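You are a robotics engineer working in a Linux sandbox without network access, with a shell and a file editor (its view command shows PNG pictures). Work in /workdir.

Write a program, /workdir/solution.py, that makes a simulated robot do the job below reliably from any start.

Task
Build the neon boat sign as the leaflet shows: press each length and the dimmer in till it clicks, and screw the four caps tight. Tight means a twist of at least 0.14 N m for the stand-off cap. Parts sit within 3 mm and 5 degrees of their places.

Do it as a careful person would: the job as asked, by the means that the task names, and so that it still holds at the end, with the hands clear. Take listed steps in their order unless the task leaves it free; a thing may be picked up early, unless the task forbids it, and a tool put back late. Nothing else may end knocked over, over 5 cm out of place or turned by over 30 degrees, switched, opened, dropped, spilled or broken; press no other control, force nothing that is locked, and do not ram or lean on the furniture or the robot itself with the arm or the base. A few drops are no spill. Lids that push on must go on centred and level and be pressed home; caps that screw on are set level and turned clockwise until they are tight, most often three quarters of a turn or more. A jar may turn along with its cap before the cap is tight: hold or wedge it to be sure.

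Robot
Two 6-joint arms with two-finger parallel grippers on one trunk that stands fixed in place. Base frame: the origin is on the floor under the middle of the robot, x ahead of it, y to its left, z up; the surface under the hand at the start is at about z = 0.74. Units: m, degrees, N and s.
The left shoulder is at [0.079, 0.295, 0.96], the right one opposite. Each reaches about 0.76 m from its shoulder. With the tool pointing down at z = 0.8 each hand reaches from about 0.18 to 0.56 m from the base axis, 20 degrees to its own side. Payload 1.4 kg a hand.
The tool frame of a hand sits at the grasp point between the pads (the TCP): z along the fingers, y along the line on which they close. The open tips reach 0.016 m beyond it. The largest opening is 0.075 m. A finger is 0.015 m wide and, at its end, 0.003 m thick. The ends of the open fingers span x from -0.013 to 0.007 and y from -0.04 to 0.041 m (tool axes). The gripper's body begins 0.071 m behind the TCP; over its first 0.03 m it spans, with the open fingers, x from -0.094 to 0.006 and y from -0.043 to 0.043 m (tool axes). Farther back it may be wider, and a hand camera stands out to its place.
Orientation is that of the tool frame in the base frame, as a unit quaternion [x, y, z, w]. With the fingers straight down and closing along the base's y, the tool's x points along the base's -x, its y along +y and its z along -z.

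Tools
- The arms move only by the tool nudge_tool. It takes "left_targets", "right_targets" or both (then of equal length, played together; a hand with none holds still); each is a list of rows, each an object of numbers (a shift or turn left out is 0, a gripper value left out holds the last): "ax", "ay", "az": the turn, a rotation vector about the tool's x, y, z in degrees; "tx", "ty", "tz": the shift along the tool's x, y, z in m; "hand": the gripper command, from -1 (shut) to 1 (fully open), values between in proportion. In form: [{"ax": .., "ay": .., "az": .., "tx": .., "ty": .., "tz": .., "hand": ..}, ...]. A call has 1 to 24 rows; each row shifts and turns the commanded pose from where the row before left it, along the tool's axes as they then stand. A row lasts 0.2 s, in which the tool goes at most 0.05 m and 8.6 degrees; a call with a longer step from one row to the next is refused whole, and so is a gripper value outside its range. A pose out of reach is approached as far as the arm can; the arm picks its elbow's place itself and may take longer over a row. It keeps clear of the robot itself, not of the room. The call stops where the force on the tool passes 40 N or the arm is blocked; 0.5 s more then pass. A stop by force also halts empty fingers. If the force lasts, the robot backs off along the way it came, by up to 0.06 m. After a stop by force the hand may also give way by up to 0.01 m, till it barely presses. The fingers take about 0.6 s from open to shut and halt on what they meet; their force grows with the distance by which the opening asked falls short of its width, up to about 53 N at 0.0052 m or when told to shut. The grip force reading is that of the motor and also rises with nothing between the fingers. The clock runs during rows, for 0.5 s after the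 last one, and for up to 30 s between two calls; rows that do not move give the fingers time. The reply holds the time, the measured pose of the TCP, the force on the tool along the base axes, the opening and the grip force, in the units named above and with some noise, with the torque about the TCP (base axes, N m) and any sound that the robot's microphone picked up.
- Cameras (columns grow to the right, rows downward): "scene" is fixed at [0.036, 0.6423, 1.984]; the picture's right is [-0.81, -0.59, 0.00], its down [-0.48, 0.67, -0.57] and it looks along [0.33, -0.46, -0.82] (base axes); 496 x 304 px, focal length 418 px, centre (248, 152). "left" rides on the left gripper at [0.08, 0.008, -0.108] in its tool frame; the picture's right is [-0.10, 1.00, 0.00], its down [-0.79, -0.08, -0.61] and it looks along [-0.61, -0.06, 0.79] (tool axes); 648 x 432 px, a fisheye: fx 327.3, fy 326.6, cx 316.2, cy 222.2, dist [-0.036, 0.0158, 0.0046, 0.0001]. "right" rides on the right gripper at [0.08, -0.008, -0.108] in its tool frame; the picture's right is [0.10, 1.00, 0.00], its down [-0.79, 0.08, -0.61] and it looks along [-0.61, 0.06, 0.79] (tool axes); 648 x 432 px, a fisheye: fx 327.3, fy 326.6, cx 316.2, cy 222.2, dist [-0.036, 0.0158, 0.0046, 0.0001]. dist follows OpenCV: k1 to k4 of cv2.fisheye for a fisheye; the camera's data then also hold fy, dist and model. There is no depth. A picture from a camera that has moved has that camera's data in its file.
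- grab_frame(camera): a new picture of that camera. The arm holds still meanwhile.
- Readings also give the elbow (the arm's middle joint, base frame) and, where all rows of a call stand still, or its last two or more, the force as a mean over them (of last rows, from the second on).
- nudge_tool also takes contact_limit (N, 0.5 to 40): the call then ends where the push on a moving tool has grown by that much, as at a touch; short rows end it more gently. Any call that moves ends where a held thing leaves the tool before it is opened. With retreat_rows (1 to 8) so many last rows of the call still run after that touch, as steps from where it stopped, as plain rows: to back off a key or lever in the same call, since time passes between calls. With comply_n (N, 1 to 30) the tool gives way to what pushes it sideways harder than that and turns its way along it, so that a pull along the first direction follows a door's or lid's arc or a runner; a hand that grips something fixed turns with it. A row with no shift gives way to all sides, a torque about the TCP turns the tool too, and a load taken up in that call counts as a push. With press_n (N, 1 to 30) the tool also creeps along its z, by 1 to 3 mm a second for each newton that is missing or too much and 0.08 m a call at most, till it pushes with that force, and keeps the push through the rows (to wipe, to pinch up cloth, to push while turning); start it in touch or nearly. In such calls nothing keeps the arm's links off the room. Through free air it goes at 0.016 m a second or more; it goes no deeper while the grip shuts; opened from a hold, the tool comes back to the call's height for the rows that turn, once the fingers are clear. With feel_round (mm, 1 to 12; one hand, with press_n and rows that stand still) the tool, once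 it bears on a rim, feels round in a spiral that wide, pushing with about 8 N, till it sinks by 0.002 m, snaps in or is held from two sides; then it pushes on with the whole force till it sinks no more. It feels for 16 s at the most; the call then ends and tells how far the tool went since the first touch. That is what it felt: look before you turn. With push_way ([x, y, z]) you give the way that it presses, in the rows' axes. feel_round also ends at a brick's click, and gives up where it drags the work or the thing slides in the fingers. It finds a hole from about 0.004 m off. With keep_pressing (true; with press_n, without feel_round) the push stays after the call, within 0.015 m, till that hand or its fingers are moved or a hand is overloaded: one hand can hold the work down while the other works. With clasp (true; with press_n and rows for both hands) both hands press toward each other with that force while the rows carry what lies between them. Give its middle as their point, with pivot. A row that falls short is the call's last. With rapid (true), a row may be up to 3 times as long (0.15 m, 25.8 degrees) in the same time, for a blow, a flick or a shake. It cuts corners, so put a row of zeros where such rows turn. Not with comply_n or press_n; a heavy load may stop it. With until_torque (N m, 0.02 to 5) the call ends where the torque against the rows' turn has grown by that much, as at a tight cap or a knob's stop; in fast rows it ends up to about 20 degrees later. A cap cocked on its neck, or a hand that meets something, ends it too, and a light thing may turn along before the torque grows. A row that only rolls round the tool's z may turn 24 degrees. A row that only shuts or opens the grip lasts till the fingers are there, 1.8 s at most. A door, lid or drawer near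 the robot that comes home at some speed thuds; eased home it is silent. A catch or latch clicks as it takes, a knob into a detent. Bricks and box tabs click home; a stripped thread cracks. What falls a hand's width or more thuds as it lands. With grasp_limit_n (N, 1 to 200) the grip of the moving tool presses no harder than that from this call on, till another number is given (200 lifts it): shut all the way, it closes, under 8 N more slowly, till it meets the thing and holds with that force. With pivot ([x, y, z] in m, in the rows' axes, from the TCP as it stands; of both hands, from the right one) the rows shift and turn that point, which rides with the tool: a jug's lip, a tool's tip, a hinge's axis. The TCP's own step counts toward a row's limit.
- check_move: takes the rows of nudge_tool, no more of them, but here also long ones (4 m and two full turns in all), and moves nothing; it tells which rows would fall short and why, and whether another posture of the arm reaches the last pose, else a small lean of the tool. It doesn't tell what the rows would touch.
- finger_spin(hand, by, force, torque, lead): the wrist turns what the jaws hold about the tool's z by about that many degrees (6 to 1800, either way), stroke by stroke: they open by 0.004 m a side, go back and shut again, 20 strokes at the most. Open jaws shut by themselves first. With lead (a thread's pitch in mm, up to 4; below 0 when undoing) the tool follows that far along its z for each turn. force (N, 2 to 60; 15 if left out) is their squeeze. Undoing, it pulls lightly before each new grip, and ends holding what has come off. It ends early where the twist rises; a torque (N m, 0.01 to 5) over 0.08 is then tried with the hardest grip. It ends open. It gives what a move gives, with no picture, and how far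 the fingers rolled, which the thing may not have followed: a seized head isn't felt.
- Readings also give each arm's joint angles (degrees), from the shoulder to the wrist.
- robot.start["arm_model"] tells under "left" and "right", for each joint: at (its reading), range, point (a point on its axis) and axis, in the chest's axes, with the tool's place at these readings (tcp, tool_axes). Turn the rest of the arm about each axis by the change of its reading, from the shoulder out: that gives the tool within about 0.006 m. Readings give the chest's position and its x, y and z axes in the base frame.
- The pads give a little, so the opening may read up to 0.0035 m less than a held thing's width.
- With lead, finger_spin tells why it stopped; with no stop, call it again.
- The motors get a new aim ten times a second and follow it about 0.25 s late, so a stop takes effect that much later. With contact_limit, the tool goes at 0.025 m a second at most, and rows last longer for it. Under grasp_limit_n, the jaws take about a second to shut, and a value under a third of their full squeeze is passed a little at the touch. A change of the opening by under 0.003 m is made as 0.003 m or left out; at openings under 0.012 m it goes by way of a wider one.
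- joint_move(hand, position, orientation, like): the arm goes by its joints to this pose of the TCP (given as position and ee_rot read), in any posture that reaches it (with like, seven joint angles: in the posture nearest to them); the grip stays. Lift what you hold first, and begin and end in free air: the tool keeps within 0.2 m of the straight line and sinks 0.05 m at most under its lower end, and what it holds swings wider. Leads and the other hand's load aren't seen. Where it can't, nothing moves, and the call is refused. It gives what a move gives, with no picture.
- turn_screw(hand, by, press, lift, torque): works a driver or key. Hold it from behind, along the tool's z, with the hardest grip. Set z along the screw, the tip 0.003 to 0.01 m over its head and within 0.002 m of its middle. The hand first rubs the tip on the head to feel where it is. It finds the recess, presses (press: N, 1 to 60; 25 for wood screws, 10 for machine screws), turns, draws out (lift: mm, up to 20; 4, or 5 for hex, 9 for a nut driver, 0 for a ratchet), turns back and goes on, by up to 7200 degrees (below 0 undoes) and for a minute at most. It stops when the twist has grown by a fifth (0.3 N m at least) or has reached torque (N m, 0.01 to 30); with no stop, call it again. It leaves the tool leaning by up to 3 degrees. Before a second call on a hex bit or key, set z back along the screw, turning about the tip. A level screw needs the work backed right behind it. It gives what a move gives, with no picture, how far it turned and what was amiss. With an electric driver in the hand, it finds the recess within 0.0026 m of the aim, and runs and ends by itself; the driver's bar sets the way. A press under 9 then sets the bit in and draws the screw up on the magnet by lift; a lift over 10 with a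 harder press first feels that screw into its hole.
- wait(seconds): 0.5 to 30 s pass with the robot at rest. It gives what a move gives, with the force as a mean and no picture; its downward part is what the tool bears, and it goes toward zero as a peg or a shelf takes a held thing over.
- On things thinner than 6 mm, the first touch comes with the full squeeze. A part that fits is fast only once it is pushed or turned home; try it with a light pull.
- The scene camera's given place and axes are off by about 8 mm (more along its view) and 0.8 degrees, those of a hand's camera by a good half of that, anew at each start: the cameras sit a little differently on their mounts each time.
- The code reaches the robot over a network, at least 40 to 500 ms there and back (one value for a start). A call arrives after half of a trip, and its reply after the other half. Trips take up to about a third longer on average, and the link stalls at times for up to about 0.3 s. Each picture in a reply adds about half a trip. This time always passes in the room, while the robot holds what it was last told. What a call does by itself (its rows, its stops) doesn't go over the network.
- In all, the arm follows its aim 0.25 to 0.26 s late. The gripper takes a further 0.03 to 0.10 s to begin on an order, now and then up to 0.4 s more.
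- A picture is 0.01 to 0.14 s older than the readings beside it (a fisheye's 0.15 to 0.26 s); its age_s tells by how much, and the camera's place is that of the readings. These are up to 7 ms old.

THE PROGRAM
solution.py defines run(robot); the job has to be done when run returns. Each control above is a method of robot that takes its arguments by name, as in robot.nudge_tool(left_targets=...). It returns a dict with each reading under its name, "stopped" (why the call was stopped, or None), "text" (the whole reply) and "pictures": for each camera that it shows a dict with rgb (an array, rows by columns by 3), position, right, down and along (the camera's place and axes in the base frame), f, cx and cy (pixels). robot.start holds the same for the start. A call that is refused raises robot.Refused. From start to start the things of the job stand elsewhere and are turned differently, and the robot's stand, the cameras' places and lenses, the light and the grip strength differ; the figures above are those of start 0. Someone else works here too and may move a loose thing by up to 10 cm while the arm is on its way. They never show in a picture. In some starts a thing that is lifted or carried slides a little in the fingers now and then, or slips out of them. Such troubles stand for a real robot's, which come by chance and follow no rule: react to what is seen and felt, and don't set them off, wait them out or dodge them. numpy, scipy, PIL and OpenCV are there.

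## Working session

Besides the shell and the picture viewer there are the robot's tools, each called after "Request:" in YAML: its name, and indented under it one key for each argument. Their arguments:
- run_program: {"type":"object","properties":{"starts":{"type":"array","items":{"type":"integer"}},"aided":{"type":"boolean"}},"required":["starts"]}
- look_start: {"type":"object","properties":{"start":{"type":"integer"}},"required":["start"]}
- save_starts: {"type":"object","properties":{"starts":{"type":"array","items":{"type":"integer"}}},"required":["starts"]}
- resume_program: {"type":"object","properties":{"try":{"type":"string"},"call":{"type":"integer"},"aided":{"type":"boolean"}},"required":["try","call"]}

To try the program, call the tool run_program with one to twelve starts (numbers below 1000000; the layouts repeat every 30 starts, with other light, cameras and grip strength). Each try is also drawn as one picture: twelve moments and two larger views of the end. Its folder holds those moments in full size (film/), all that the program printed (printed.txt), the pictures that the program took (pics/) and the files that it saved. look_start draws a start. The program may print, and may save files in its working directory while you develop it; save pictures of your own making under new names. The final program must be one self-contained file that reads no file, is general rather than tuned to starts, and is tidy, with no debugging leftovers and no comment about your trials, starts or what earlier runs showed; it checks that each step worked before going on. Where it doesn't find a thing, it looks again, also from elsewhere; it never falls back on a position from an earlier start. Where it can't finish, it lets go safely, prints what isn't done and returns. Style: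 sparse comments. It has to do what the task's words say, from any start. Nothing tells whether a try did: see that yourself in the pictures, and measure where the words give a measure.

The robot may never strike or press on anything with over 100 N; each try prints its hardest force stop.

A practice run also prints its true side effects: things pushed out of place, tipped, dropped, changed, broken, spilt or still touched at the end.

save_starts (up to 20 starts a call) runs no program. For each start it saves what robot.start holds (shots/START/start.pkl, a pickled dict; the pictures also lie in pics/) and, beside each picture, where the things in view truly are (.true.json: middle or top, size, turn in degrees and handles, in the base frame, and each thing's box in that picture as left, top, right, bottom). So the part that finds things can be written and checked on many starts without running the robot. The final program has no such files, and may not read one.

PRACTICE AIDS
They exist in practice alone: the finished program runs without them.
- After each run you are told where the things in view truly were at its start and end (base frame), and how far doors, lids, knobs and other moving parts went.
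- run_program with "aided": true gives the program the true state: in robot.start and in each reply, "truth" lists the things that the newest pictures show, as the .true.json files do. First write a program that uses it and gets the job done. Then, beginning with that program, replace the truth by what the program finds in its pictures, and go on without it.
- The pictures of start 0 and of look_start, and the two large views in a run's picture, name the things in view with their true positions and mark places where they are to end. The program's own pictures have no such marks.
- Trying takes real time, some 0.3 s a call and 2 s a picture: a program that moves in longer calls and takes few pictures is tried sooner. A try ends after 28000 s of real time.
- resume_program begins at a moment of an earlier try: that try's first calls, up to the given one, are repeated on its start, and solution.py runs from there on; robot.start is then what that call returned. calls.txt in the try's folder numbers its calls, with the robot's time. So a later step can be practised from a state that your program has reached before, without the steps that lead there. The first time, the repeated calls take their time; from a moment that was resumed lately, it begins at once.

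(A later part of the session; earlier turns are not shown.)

```bash
cd /workdir; grep -v -E "checkpoint|  board " runs/016_start3/log.txt | cut -c1-175 | sed 's/slant//; s/(\[\([^]]*\)\]/(\1/g' | awk '/ push /{p=$0;next}{if(p){print p;p=""};print}' | tail -n +3 | grep -v "hover miss"; tail -n +60 runs/016_start4/log.txt | cut -c1-175| grep -v -E "checkpoint|  board |hover miss"; tail -n +3 runs/016_start2/log.txt | head -4 | cut -c1-600
```

```text
  spot 25 horizon 70 0.99 sd 0.5 [58.3, 12.7, 41.8] [-5.18  1.18  1.15 -0.    0.17  0.26]
  FOOT odds 29.1 -21.392999033000788 [(0.322, -0.646, 0.746, -22.0, 90)]
MOVE horizon right cost 0.0 roll None from [ 0.33 -0.65] hold [-3.65  7.27 28.  ] tilt 0 t 111.4 call 57
  spot 26 horizon 71 1.00 sd 0.4 [164.6, 16.8, 7.9] [ 0.48  1.24 -0.57  0.05  0.05 -0.17]
  close 36 0.90 [ 1.48 -1.22  0.33  0.01  0.   -0.27] open 0 z -0.2
  touch miss [ 0.93 -0.38  0.23] F [-1.2  1.2  4.1]
  drag miss [-1.98 25.14 -7.57] F [ 5.4 -7.8 -2.6]
MOVE horizon right cost 0.5 seat None from [ 0.34 -0.63] hold [ 3.45  0.   18.5 ] tilt 0 t 130.0 call 69
  spot 29 horizon 71 1.00 sd 0.4 [5.0, 163.6, 135.1] [ 0.21  2.33 -0.61 -0.06  0.03 -0.17]
  close 70 0.99 [-0.46 -2.25  1.88 -0.15  0.02  0.02] open 0.033 z 1.3
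  grip miss [ 0.1  -0.67  1.75 -0.13  0.81 -0.11]
  hold 31 w 10.5 29 1.00 doubt 6 4 [ 0.4   0.41  0.47 -0.71  0.34 -0.07]
  hold 32 w 10.9 29 1.00 doubt 11 4 [ 0.08  0.24  0.9  -1.42  0.77 -0.16]
  hold 33 w 11.1 28 0.97 doubt 19 7 [ 0.09  0.22  0.87 -1.44  0.81 -0.15]
  down miss [ 1.05 -0.55 -4.04  1.63  0.55  0.07] F [-2.  -0.4  3.4]
  hold 34 w 11.1 27 0.93 doubt 35 23 [ 0.14  0.21  0.86 -1.44  0.79 -0.17]
  off [-0.03 -0.08 -0.04 -0.07  0.94  0.78  0.9   0.82  5.95  2.69  5.13  3.51] [(0.386, -0.31, 0.781, 88.0, 1)]
    push 12 of 38  [0. 0.] F [-0.1 -1.1  9.3] lead [-0.02  1.89  1.57  0.12  3.05 -0.11] w 11.1 False
  #85 nudge_tool: heard: snap
    push 15 of 38  [0. 0.] F [-1.9 -1.  13.3] lead [-0.08  3.16  1.96 -0.44  4.1  -0.18] w 11.1 True
  PRESSED horizon True
  end [(0.387, -0.31, 0.776, 88.0, 0)] 159.4
MOVE jib left cost 3.7 seat None from [0.61 0.08] hold [ 16.68 -44.    17.8 ] tilt 47 t 159.4 call 90
  spot 36 jib 79 0.83 sd 0.9 [66.2] [-0.2  -0.93  0.12 -0.02  0.08 -0.73]
  close 56 0.66 [-1.67 -0.11 -0.22 -0.16  0.1  -0.24] open 0.033 z -0.1
  grip miss [ 1.5  -0.68  0.23  2.02 -0.05  1.26]
  hold 38 w 7.0 55 0.82 doubt 225 195 [-2.52  1.18  2.02  1.85 -0.71  2.26]
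  SLID [-2.33  1.08  1.7   0.69 -1.99  2.55]
  hold 39 w 10.8 47 0.76 doubt 259 195 [ 4.64 -1.52 -2.07 -2.07  0.63 -3.63]
  SLID [ 3.49 -1.48 -2.08 -0.09  3.77 -4.23]
  hold 40 w 11.1 51 0.82 doubt 196 217 [-0.22  0.11 -0.11 -0.04  0.17  0.26]
  down miss [ 0.33  1.96 -7.06 -5.13 -0.84 -0.08] F [-4.6  4.2  4.4]
  hold 41 w 11.1 47 0.75 doubt 271 432 [-0.33  0.09  0.01  0.07 -0.12  0.38]
  off [-0.78 -0.25 -0.65 -0.17 -0.28 -0.26 -0.32 -0.37  5.17  6.6   6.3   8.42] [(0.447, -0.093, 0.784, -91.0, 3)]
    push 15 of 19  [0. 0.] F [ 1.7 -1.5 14.9] lead [ 0.03  5.57  3.28  7.8   5.05 -0.23] w 11.1 False
  #116 nudge_tool: stopped in row 2 (left hand): the arm was blocked; the commanded pose is now the measured one
  PRESSED jib False
  hold 42 w 11.1 50 0.79 doubt 207 383 [-0.22  0.12 -0.12 -0.03  0.05  0.33]
  down miss [-0.55  1.07 -7.47 -4.88 -0.8  -0.11] F [-2.   2.8  3.9]
  hold 43 w 11.1 46 0.74 doubt 239 238 [-0.1   0.01 -0.07  0.01 -0.09  0.13]
  off [ 0.7   0.31  0.67  0.38 -0.69 -0.68 -0.63 -0.55  5.03  6.44  6.12  8.21] [(0.447, -0.094, 0.784, -91.0, 3)]
    push 15 of 19  [0. 0.] F [-0.2 -0.4 14.6] lead [ 0.09  5.51  3.31  7.73  5.16 -0.29] w 11.1 False
  #129 nudge_tool: stopped in row 2 (left hand): the arm was blocked; the commanded pose is now the measured one
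  PRESSED jib False
  hold 44 w 11.1 53 0.85 doubt 169 167 [-0.25  0.14 -0.07 -0.06 -0.11  0.25]
  down miss [-0.49  1.66 -8.16 -4.46 -0.61  0.39] F [-1.1  2.1  5.2]
  hold 45 w 11.1 47 0.76 doubt 244 250 [-0.25  0.04 -0.01 -0.04 -0.23  0.17]
  off [ 1.63  0.86  1.52  0.92 -0.66 -0.64 -0.55 -0.43  6.11  7.42  7.11  9.03] [(0.447, -0.095, 0.785, -91.0, 3)]
  hold 46 w 11.1 50 0.79 doubt 223 385 [-0.35  0.13 -0.03  0.02  0.01  0.27]
  down miss [ 0.57  1.95 -7.37 -4.88 -0.82  0.03] F [-3.   1.6  3.3]
  hold 47 w 11.1 47 0.76 doubt 251 249 [-0.14  0.16 -0.06 -0.02 -0.17  0.17]
  off [-0.18 -0.09 -0.13 -0.02  0.02  0.03  0.03  0.04  4.97  6.46  6.07  8.2 ] [(0.447, -0.093, 0.784, -91.0, 3)]
    push 15 of 19  [0. 0.] F [ 0.5 -0.9 13.8] lead [-0.1   5.52  3.34  7.74  5.1  -0.32] w 11.1 False
  #149 nudge_tool: stopped in row 2 (left hand): the arm was blocked; the commanded pose is now the measured one
  PRESSED jib False
TROUBLE the jib does not go into its place
  hold 48 w 11.1 45 0.71 doubt 260 388 [ 0.25 -0.08 -1.2  -0.98 -0.13 -0.3 ]
  put miss [ 1.34 -1.04  0.7   1.1   0.28  0.38] F [-5.9  2.9  7.7]
MOVE jib right cost 1.4 seat None from [0.54 0.07] hold [-1.73  1.8  19.19] tilt 33 t 262.4 call 158
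  spot 49 jib 93 0.97 sd 0.6 [15.2] [ 2.5   1.1  -1.56 -0.05 -0.09  1.6 ]
  close 75 0.80 [-1.3  -1.24 -0.04  0.    0.06  0.04] open 0.033 z -1.6
  grip miss [10.59  4.    2.71 -0.68  0.61 -0.02]
  hold 51 w 7.0 21 0.40 doubt 532 187 [-0.45 -0.54 -2.    2.31  0.84 -1.66]
  SLID [ -8.24 -12.64   4.48   1.47   4.6   -1.22]
  hold 52 w 10.9 40 0.78 doubt 203 169 [ 0.23  1.43 -0.17 -0.46 -2.21  0.7 ]
  SLID [ 0.68  2.89 -5.   -4.86 -2.09  2.13]
  hold 53 w 11.1 43 0.74 doubt 244 249 [-0.24 -0.04 -0.12 -0.32  0.   -0.04]
  down miss [ 3.53 -2.36 -5.95  2.42 -0.02 -0.35] F [-0.4 -1.3  4.6]
  hold 54 w 11.1 39 0.75 doubt 218 344 [-0.42 -0.19 -0.12 -0.41  0.09  0.09]
  off [ 0.39  0.47  0.42  0.49 -2.47 -2.47 -2.48 -2.49  6.67  6.62  6.22  5.7 ] [(0.445, -0.093, 0.782, -93.0, 3)]
    push 15 of 22  [0. 0.] F [ 2.5  0.7 17.5] lead [0.11 4.7  1.46 4.6  6.84 0.21] w 11.1 False
  #185 nudge_tool: heard: snap
    push 18 of 22  [0. 0.] F [ 3.5  2.1 20.9] lead [-0.29  5.51  2.14  4.7   8.64  0.26] w 11.1 True
  PRESSED jib True
  end [(0.447, -0.091, 0.776, -92.0, 0)] 317.5
MOVE mainsail right cost 0.7 seat None from [0.42 0.05] hold [-0.31  4.64 19.4 ] tilt 12 t 317.5 call 190
  spot 56 mainsail 107 1.00 sd 0.3 [4.5] [-0.56  0.15 -0.78  0.01 -0.08 -0.1 ]
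  close 107 1.00 [ 0.75 -0.9   0.41 -0.03 -0.17 -0.11] open 0.033 z -0.4
  grip miss [ 0.71  1.34  0.14  0.52  0.25 -0.86]
  hold 58 w 7.0 66 0.99 doubt 31 25 [ 0.25 -1.14  1.04 -0.95 -0.73  0.22]
  hold 59 w 10.4 69 0.99 doubt 33 28 [ 0.35 -1.14  1.27 -0.97 -0.73  0.14]
  hold 60 w 11.1 70 1.00 doubt 28 28 [-0.11 -0.35  0.31 -0.35 -0.29 -0.16]
  down miss [ 0.75  0.35 -3.75 -2.13  0.12 -0.47] F [-0.5 -0.5  2.6]
  hold 61 w 11.1 68 0.97 doubt 57 57 [-0.06 -0.39  0.39 -0.25 -0.46 -0.16]
  off [-0.35  0.42 -0.22  0.4  -0.89 -0.88 -0.79 -0.69  5.28  5.07  4.8   4.21] [(0.448, -0.201, 0.78, -91.0, 3)]
    push 30 of 36  [0. 0.] F [ 3.  -0.6 28. ] lead [-0.13  8.08  4.87  2.53 -0.    0.03] w 11.1 False
  #214 nudge_tool: heard: snap
    push 33 of 36  [0. 0.] F [-0.2  0.  30.3] lead [-0.02  9.08  5.16  2.86  0.16  0.06] w 11.1 True
  PRESSED mainsail True
  end [(0.448, -0.201, 0.776, -92.0, 0)] 357.3
  FOOT odds 0.0 29.425259500874613 [(0.307, 0.285, 0.746, 29.0, 90)]
MOVE pennant left cost 0.0 roll None from [0.32 0.29] hold [-3.65  7.27 28.  ] tilt 0 t 357.3 call 219
  spot 63 pennant 32 0.97 sd 0.9 [52.9, 6.2, 3.8] [ 0.51 -0.39 -0.12  0.    0.    0.07]
  close 20 1.00 [-0.15  0.7   0.27  0.01  0.   -0.49] open 0 z 0.1
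  touch miss [-0.76 -0.14 -1.64] F [-0.7 -0.2  7.3]
  drag miss [ -5.39  25.23 -13.52] F [ 2.6 -3.3  5. ]
MOVE pennant right cost 2.3 seat None from [0.31 0.3 ] hold [-19.31   0.    17.8 ] tilt 47 t 376.6 call 229
  #232 nudge_tool: right hand out of reach, approached as far as the arm can: row 3 (row 3: the arm would meet the robot's body; short by 0.004 m and 1.0 degrees)
  spot 66 pennant 0 0.00 sd 28.3 [132.0, 132.0, 132.0] [0. 0. 0. 0. 0. 0.]
TROUBLE the pennant does not lie where it was seen
MOVE pennant right cost 2.3 seat None from [0.31 0.3 ] hold [-19.31   0.    17.8 ] tilt 47 t 393.2 call 236
  spot 67 pennant 0 0.00 sd 28.3 [132.0, 132.0, 132.0] [0. 0. 0. 0. 0. 0.]
TROUBLE the pennant does not lie where it was seen
MOVE pennant right cost 2.3 seat None from [0.31 0.3 ] hold [-19.31   0.    17.8 ] tilt 47 t 402.2 call 241
  spot 68 pennant 0 0.00 sd 28.3 [132.0, 132.0, 132.0] [0. 0. 0. 0. 0. 0.]
TROUBLE the pennant does not lie where it was seen
MOVE pennant right cost 2.3 seat None from [0.31 0.3 ] hold [-19.31   0.    17.8 ] tilt 47 t 411.5 call 246
  spot 69 pennant 0 0.00 sd 28.3 [132.0, 132.0, 132.0] [0. 0. 0. 0. 0. 0.]
TROUBLE the pennant does not lie where it was seen
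MOVE sun right cost 1.0 seat None from [ 0.41 -0.48] hold [-16.67  16.39  19.4 ] tilt 12 t 420.8 call 251
  spot 70 sun 74 0.99 sd 0.5 [12.0] [-0.15 -0.14  0.97  0.    0.1  -0.35]
  close 74 0.97 [ 0.67  0.91  0.42 -0.02  0.1  -0.31] open 0.033 z 1.4
  grip miss [ 38.73  -3.62 -23.98  -1.01 -11.64  -1.21]
TROUBLE the fingers have missed the sun
MOVE sun right cost 1.0 seat None from [ 0.41 -0.48] hold [-16.67  16.39  19.4 ] tilt 12 t 450.4 call 263
  spot 72 sun 76 1.00 sd 0.5 [10.1] [-0.56  2.18  0.89 -0.02  0.07  0.1 ]
  close 76 1.00 [ 1.31 -1.44  0.47  0.01  0.13 -0.26] open 0.033 z 1.4
  grip miss [ 41.28  -5.23 -22.94  -0.85 -12.49  -0.98]
TROUBLE the fingers have missed the sun
  down miss [ 0.92  0.79 -6.78  1.41  1.27 -0.94] F [-4.2 -0.7  3.6]
  hold 45 w 10.9 22 0.92 doubt 42 37 [-1.58 -0.7  -0.22 -0.14 -0.11 -1.21]
  off [1.77 1.75 1.87 1.86 0.41 1.15 0.56 1.01 8.37 9.38 8.4  9.02] [([0.311, -0.177, 0.748], -66.0, 0), ([0.571, -0.16, 0.783], -92.0, 1)]
  hold 46 w 10.9 22 0.92 doubt 42 37 [-1.55 -0.7  -0.2  -0.1  -0.17 -1.2 ]
  down miss [ 0.8  -0.25 -7.79  0.73  1.28 -1.11] F [-8.2 -1.8  3.3]
  hold 47 w 10.9 22 0.92 doubt 40 37 [-1.56 -0.69 -0.19 -0.11 -0.19 -1.2 ]
  off [-0.09 -0.11  0.03  0.02 -0.06  0.86  0.13  0.68  9.26  9.87  9.23  9.6 ] [([0.311, -0.177, 0.748], -66.0, 0), ([0.571, -0.158, 0.784], -92.0, 1)]
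TROUBLE the gull does not go into its place
  hold 48 w 10.9 22 0.96 doubt 26 26 [0.06 0.19 0.18 0.06 0.33 0.52]
  put miss [ 2.63  2.53 -1.35 -0.96  0.43 -0.36] F [-3.  -2.   6.9]
MOVE gull right cost 1.5 seat None from [ 0.56 -0.29] hold [-7.19 -3.36 26.06] tilt 24 t 212.1 call 130
  spot 49 gull 42 0.93 sd 1.2 [14.5] [-2.43  0.63  2.04 -0.01 -0.03 -2.64]
  close 42 0.93 [-0.3  -0.69 -1.38  0.   -0.08 -0.18] open 0.033 z 0.7
  grip miss [ 0.33 -0.35  0.13  0.33  0.35 -0.7 ]
  #137 nudge_tool: stopped in row 3 (right hand): the held thing left the tool; the commanded pose is now the measured one
TROUBLE the move was stopped: stopped in row 3 (right hand): the held thing left the tool; the commanded pose is now the measured one
[('dimmer', [0.26, 0.456]), ('pennant', [0.335, 0.44]), ('deck line', [0.609, 0.316]), ('long gleam', [0.503, 0.319]), ('short gleam', [0.492, 0.421]), ('jib', [0.419, 0.315]), ('mast', [0.309, 0.25]), ('hull', [0.215, 0.268]), ('mainsail', [0.409, 0.211]), ('gull', [0.305, -0.547]), ('cap', [0.555, -0.37]), ('sun', [0.503, -0.609]), ('cap', [0.489, -0.399]), ('wave', [0.3, -0.429]), ('wave', [0.263, -0.329]), ('horizon', [0.385, -0.351]), ('mast', [0.654, -0.201])]
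MOVE cap right seat 0.643157488749543 [ 0.49 -0.4 ] [ 0.26 -0.2 ] t 86.9 call 52
  spot 24 cap 15 0.50 sd 1.1 [55.7] [-3.81 -0.42  5.1   0.01  0.02 -0.02]
Traceback (most recent call last):
```

```bash
cd /workdir; ls; ls src dev runs; wc -l src/*; cat src/10_geom.py src/20_shapes.py
```

```text
dev
pics
runs
shots
solution.py
src
start0
tmp
dev:
an.py
ba.py
base0.py
base1.py
brief.sh
build.py
cam.py
fing.py
fing2.py
harness.py
load.py
mock.py
plantest.py
replay.py
sub.py
truth.py
x1.py
x2.py
x3.py
x4.py
x5.py
x6.py
x7.py
x8.py

runs:
002_start1
004_start0
005_start0
005_start2
005_start9
006_start0
006_start17
006_start19
006_start22
006_start3
006_start4
006_start6
006_start8
007_start0
007_start2
008_start0
008_start2
009_start0
009_start2
010_start0
011_start0
012_start0
013_start0
013_start2
014_start0
014_start2
015_start0
015_start2
015_start3
015_start4
016_start0
016_start2
016_start3
016_start4
016_start6

src:
10_geom.py
20_shapes.py
30_vision.py
40_arm.py
50_bench.py
60_plan.py
70_hands.py
80_work.py
90_job.py
  164 src/10_geom.py
  140 src/20_shapes.py
  383 src/30_vision.py
  264 src/40_arm.py
  146 src/50_bench.py
  213 src/60_plan.py
  117 src/70_hands.py
  256 src/80_work.py
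   56 src/90_job.py
 1739 total
"""Builds the neon boat sign with two arms, working from the hand cameras."""
import functools

import cv2
import numpy as np
from scipy.spatial.transform import Rotation

TABLE_Z = 0.74
BOARD_Z = 0.7665
UP = np.array([0.0, 0.0, 1.0])
DOWN = np.diag([-1.0, 1.0, -1.0])
SIDE = {'left': 1, 'right': -1}


class Trouble(Exception):
    """A step did not work out; it may be tried again."""


# ---------------------------------------------------------------- geometry

def pose(rot=None, pos=(0.0, 0.0, 0.0)):
    rot, pos = np.eye(3) if rot is None else np.asarray(rot), np.asarray(pos, float)
    out = np.zeros(np.broadcast_shapes(rot.shape[:-2], pos.shape[:-1]) + (4, 4))
    out[..., :3, :3], out[..., :3, 3], out[..., 3, 3] = rot, pos, 1
    return out


def turn(axis, degrees):
    a = np.radians(degrees)
    i, j = (axis + 1) % 3, (axis + 2) % 3
    out = np.zeros(np.shape(a) + (3, 3))
    out[..., axis, axis] = 1
    out[..., i, i] = out[..., j, j] = np.cos(a)
    out[..., j, i], out[..., i, j] = np.sin(a), -np.sin(a)
    return out


def inv(m):
    rot = np.swapaxes(m[..., :3, :3], -1, -2)
    return pose(rot, -(rot @ m[..., :3, 3:])[..., 0])


def apply(m, points):
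    points = np.asarray(points, float)
    if m.ndim == 2:
        return points @ m[:3, :3].T + m[:3, 3]
    return points @ np.swapaxes(m[..., :3, :3], -1, -2) + m[..., None, :3, 3]


def twist(x):
    return pose(Rotation.from_rotvec(x[3:]).as_matrix(), x[:3])


def untwist(m):
    return np.concatenate([m[..., :3, 3], Rotation.from_matrix(m[..., :3, :3]).as_rotvec()], -1)


def shifted(m, offset):
    out = np.array(m)
    out[..., :3, 3] += offset
    return out


def flat_pose(x, y, z, yaw):
    return pose(turn(2, yaw), np.stack(np.broadcast_arrays(x, y, z), -1))


def yaw_of(m):
    return np.degrees(np.arctan2(m[..., 1, 0], m[..., 0, 0]))


def unit(v):
    return v / np.maximum(np.linalg.norm(v, axis=-1, keepdims=True), 1e-12)


def norm(v):
    return np.linalg.norm(v, axis=-1)


def angle_between(a, b):
    return np.degrees(np.arccos(np.clip(np.sum(unit(a) * unit(b), -1), -1, 1)))


def blend(a, b, count):
    """Poses on the straight way from a to b, without a."""
    t = np.arange(1, count + 1)[:, None] / count
    spin = untwist(inv(a) @ b)[3:]
    return pose(a[:3, :3] @ Rotation.from_rotvec(spin * t).as_matrix(), a[:3, 3] + t * (b[:3, 3] - a[:3, 3]))


def grid(*axes):
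    return np.stack(np.meshgrid(*axes, indexing='ij'), -1).reshape(-1, len(axes))


# ---------------------------------------------------------------- kinematics

JOINT_AXES = (2, 1, 1, 1, 2, 0)
LINKS = ((0.02, 0, 0), (0, 0, 0.264), (0.245, 0, 0.06), (0.0741, 0, 0), (0, 0, 0))
FLANGE = pose([[0, 0, 1], [0, 1, 0], [-1, 0, 0]], (0.1663, 0, -0.044))
LINK_MASSES = ((1, 1.47, (0, 0, 0.13)), (2, 0.98, (0.12, 0, 0.055)), (3, 0.47, (0.055, 0, 0.03)),
               (4, 0.4, (0, 0, 0)), (5, 0.75, (0.07, 0, -0.01)))


def arm_root(hand):
    return np.array([0.06, 0.3 * SIDE[hand], 0.96])


def link_frames(hand, q):
    frames = [pose(turn(2, q[..., 0]), arm_root(hand))]
    for j in range(1, 6):
        frames.append(frames[-1] @ pose(turn(JOINT_AXES[j], q[..., j]), LINKS[j - 1]))
    return frames


def forward(hand, q):
    return link_frames(hand, q)[-1] @ FLANGE


def inverse(hand, m):
    """Joint angles for tool poses; NaN where the arm is too short."""
    rot = m[..., :3, :3]
    wrist = m[..., :3, 3] - 0.1663 * rot[..., 2] - 0.044 * rot[..., 0] - arm_root(hand)
    q1 = np.degrees(np.arctan2(wrist[..., 1], wrist[..., 0]))
    local = turn(2, -q1) @ rot
    q5 = np.degrees(np.arcsin(np.clip(local[..., 1, 2], -1, 1)))
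    pitch = np.arctan2(-local[..., 2, 2], local[..., 0, 2])
    rest = turn(2, -q5) @ turn(1, -np.degrees(pitch)) @ local
    q6 = np.degrees(np.arctan2(rest[..., 2, 1], rest[..., 1, 1]))
    out = np.hypot(wrist[..., 0], wrist[..., 1]) - 0.02 - 0.0741 * np.cos(pitch)
    high = wrist[..., 2] + 0.0741 * np.sin(pitch)
    a, b, d = 0.264, np.hypot(0.245, 0.06), np.hypot(out, high)
    with np.errstate(invalid='ignore'):
        q2 = np.degrees(np.arctan2(out, high) - np.arccos((a * a + d * d - b * b) / (2 * a * d)))
        q3 = np.degrees(np.pi / 2 - np.arccos((a * a + b * b - d * d) / (2 * a * b)) + np.arctan2(0.06, 0.245))
    return np.stack([q1, q2, q3, np.degrees(pitch) - q2 - q3, q5, q6], -1)


def jacobian(hand, q, point=None):
    """Rows: shift of the point (m) and turn (rad) for one radian of each joint."""
    frames = link_frames(hand, q)
    point = (frames[-1] @ FLANGE)[..., :3, 3] if point is None else point
    axes = [f[..., :3, a] for f, a in zip(frames, JOINT_AXES)]
    return np.stack([np.concatenate([np.cross(a, point - f[..., :3, 3]), a], -1) for a, f in zip(axes, frames)], -1)


def weight_torque(hand, q):
    frames = link_frames(hand, q)
    torque, mass, moment = np.zeros(np.shape(q)), 0.0, 0.0
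    for j, m, centre in LINK_MASSES[::-1]:
        mass += m
        moment = moment + m * (frames[j][..., :3, :3] @ np.array(centre, float) + frames[j][..., :3, 3])
        lever, axis = moment - mass * frames[j][..., :3, 3], frames[j][..., :3, JOINT_AXES[j]]
        torque[..., j] = 9.81 * (lever[..., 0] * axis[..., 1] - lever[..., 1] * axis[..., 0])
    return torque


def read_joints(hand, reply):
    """Joint readings, sharpened by the finer reading of the tool's position."""
    j, side = reply[hand + '_joint angles'], SIDE[hand]
    q = np.array([-side * j[0], j[1], j[3] - 90, j[4], side * (j[5] - 90), -side * j[6]])
    jac = np.radians(jacobian(hand, q)[:3])
    miss = np.array(reply[hand + '_position']) - forward(hand, q)[:3, 3]
    return q + jac.T @ np.linalg.solve(jac @ jac.T + np.eye(3) * 0.002 ** 2, miss)

# ---------------------------------------------------------------- the kit (mm; board: x right, y up)

MM = 0.001
BOARD_HALF = np.array([0.18, 0.135])
CLIP_HEIGHT, SEAT_HEIGHT = 0.0105, 0.002
D_SECTION = np.array([(-6, 4.5), (-6, 0), (-2, 0), (2, 0), (6, 0), (6, 4.5)]
                     + [(6 * np.cos(a), 9 + 6 * np.sin(a)) for a in np.linspace(0, np.pi, 9)]) * MM


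def resample(line, step):
    run = np.concatenate([[0], np.cumsum(norm(np.diff(line, axis=0)))])
    at = np.linspace(0, run[-1], max(int(round(run[-1] / step)), 1) + 1)
    return np.stack([np.interp(at, run, column) for column in line.T], 1)


def filleted(corners, radius):
    corners = np.array(corners, float)
    out = [corners[0]]
    for a, b, c in zip(corners, corners[1:], corners[2:]):
        u, v = unit(a - b), unit(c - b)
        half = np.arccos(u @ v) / 2
        centre = b + unit(u + v) * radius / np.sin(half)
        spokes = [b + w * radius / np.tan(half) - centre for w in (u, v)]
        out += list(centre + radius * unit(np.linspace(*spokes, 16)))
    return np.array(out + [corners[-1]])


def tangents(line):
    return unit(np.gradient(line, axis=0))


def sweep(line, section):
    across = np.cross(UP, tangents(line))
    return line[:, None] + across[:, None] * section[:, :1] + UP * section[:, 1:]


class Shape:
    """A solid made of rings, resting on z = 0, with the line along which it can be gripped."""

    def __init__(self, name, colour, rings, line, width, turns=(0,)):
        self.name, self.colour, self.rings, self.line, self.width, self.turns = name, colour, rings, line, width, turns
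        self.points = rings.reshape(-1, 3)
        self.height, self.radius = self.points[:, 2].max(), norm(self.points[:, :2]).max()
        self.upright, self.on_side = self, None
        along, around = np.diff(rings, axis=0), np.roll(rings, -1, 1) - rings
        faces = unit(np.cross(around[:-1] + around[1:], along + np.roll(along, -1, 1)))
        edges = [(rings[:-1] + along / 2, along, faces, np.roll(faces, 1, 1))]
        for end, sign in ((0, -1), (-1, 1)):
            lid = np.broadcast_to(sign * unit(along[end].mean(0)), faces[end].shape)
            edges.append((rings[end] + around[end] / 2, around[end], faces[end], lid))
        self.edges = [np.concatenate([e[i].reshape(-1, 3) for e in edges]) for i in range(4)]
        self.end = np.repeat([0, 1, 2], [e[0].size // 3 for e in edges])

    def outline(self, eye):
        """Points of the silhouette seen from the eye, the outward directions there, and the end that each is on."""
        at, along, first, second = self.edges
        rim = np.sum((eye - at) * first, 1) * np.sum((eye - at) * second, 1) < 0
        out = unit(np.cross(along[rim], eye - at[rim]))
        return at[rim], out * np.sign(np.sum(out * (first + second)[rim], 1, keepdims=True)), self.end[rim]

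    def squashed(self, grasp, scale):
        """The shape as it looks when it gives between the pads."""
        rings = apply(grasp, apply(inv(grasp), self.rings) * (1, scale, 1))
        return Shape(self.name, self.colour, rings, self.line, self.width)


def make_length(name, colour, path, turns=(0,)):
    line = resample(np.c_[path, np.zeros(len(path))] * MM, 0.004)
    shape = Shape(name, colour, sweep(line, D_SECTION), line, 0.012, turns)
    if len(path) == 2:
        foot_to_the_left = pose(turn(0, 90), (0, 0.0075, 0.006))
        shape.on_side = Shape(name, colour, apply(foot_to_the_left, shape.rings), line, 0.015)
        shape.on_side.upright = shape
    return shape


def make_straight(name, colour, length):
    return make_length(name, colour, [(-length / 2, 0), (length / 2, 0)], (0, 180))


def make_dimmer():
    line = np.linspace((-0.025, 0, 0), (0.025, 0, 0), 13)
    section = resample(np.array([(-13, 0), (13, 0), (13, 15), (-13, 15), (-13, 0)]) * MM, 0.0041)[:-1]
    return Shape('dimmer', 'grey', sweep(line, section), line, 0.026, (0, 180))


def make_cap():
    rim = turn(2, np.arange(0, 360, 15)) @ (0.01, 0, 0)
    return Shape('cap', 'grey', rim + np.linspace(0, 0.012, 4)[:, None, None] * UP, np.zeros((1, 3)), 0.02)


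class Place:
    """Where a part belongs on the board, and the clips that take it."""

    def __init__(self, shape, x, y, clips=(), yaw=0):
        self.shape, self.seat = shape, flat_pose(x * MM, y * MM, SEAT_HEIGHT, yaw)
        self.clips, self.state = np.reshape(clips, (-1, 2)) * MM, 'empty'


def make_places():
    """The leaflet's steps, in their order."""
    u, a = np.linspace(-58, 58, 117), np.linspace(0, np.pi, 90)
    wave = make_length('wave', 'blue', np.c_[u, 4.9 * np.sin(u * np.pi / 29)], (0, 180))
    hull = make_length('hull', 'red', filleted([(-82, 15), (-56, -15), (56, -15), (82, 15)], 18))
    jib = make_length('jib', 'green', filleted([(28, 44), (-34, -44), (28, -44)], 9))
    mainsail = make_length('mainsail', 'pink', filleted([(-32, 49), (38, -49), (-32, -49)], 9))
    sun = make_length('sun', 'orange', np.c_[40 * np.cos(a), 40 * np.sin(a) - 20])
    gull = make_length('gull', 'white', filleted([(-24, 7.5), (0, -8), (24, 7.5)], 9))
    cap = make_cap()
    return [Place(wave, -70, -108, [(-29, 0), (29, 0)]), Place(wave, 70, -108, [(-29, 0), (29, 0)]),
            Place(hull, -60, -59, [(-42, -15), (42, -15)]),
            Place(make_straight('deck line', 'white', 104), -60, -41, [(-34.5, 0), (34.5, 0)]),
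            Place(make_straight('mast', 'white', 140), -60, 48, [(-49, 0), (30.5, 0)], 90),
            Place(make_straight('pennant', 'red', 36), -25, 113, [(0, 0)]),
            Place(jib, -114, 32, [(17.5, 28.5), (6, -44)]),
            Place(mainsail, -2, 37, [(-19.5, 31.5), (-7.5, -49)]),
            Place(make_straight('horizon', 'purple', 112), 108, -22, [(-28, 0), (28, 0)]),
            Place(sun, 108, 16, [(-30, 6.7), (30, 6.7)]),
            Place(make_straight('long gleam', 'yellow', 72), 108, -50, [(-24.5, 0), (24.5, 0)]),
            Place(make_straight('short gleam', 'yellow', 40), 108, -78, [(0, 0)]),
            Place(gull, 52, 100.5, [(-14.6, 1), (14.6, 1)]), Place(gull, 112, 74.4, [(-14.6, 1), (14.6, 1)]),
            Place(make_dimmer(), -150, 58, [(0, 0)], 90)] + [Place(cap, x, y) for x, y in grid((160, -160), (-115, 115))]


# ---------------------------------------------------------------- the hand (tool frame)

MOUNT = {'left': pose(Rotation.from_matrix([[-0.0972, -0.7871, -0.6091], [0.9953, -0.0768, -0.0596],
                                            [0.0002, -0.6121, 0.7908]]).as_matrix(), (0.0798, 0.0079, -0.1073)),
         'right': pose(Rotation.from_matrix([[0.0978, -0.787, -0.6091], [0.9952, 0.0773, 0.06],
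                                             [-0.0002, -0.6121, 0.7908]]).as_matrix(), (0.0799, -0.0079, -0.1073))}
FINGER_CORNERS = np.array([
    [(5.94, 0, 16), (6.41, 2.37, 16), (6.41, 7.23, -11.49), (6.51, 23.21, -50), (-4.49, -0.82, 16), (-46.71, 1.56, -31.18)],
    [(5.25, 0, 16), (6.62, 2.87, 16), (6.34, 7.87, -11.12), (6.62, 23.69, -50), (-4.43, -0.13, 16), (-46.81, 2.18, -31.08)]]) * MM
FINGER_RINGS = np.array([[(6.4, 0, z), (6.4, thick, z), (back, thick, z), (back, 0, z)] for z, thick, back in
                         ((16, 2.7, -4.5), (-11.3, 7.6, -29), (-31, 15.6, -47), (-50, 23.5, -52), (-71, 24, -52))]) * MM
WIDE_OPEN = 0.075


def finger(points, side, opening):
    return (points + np.array([0, opening / 2, 0])) * np.array([1, side, 1])
```

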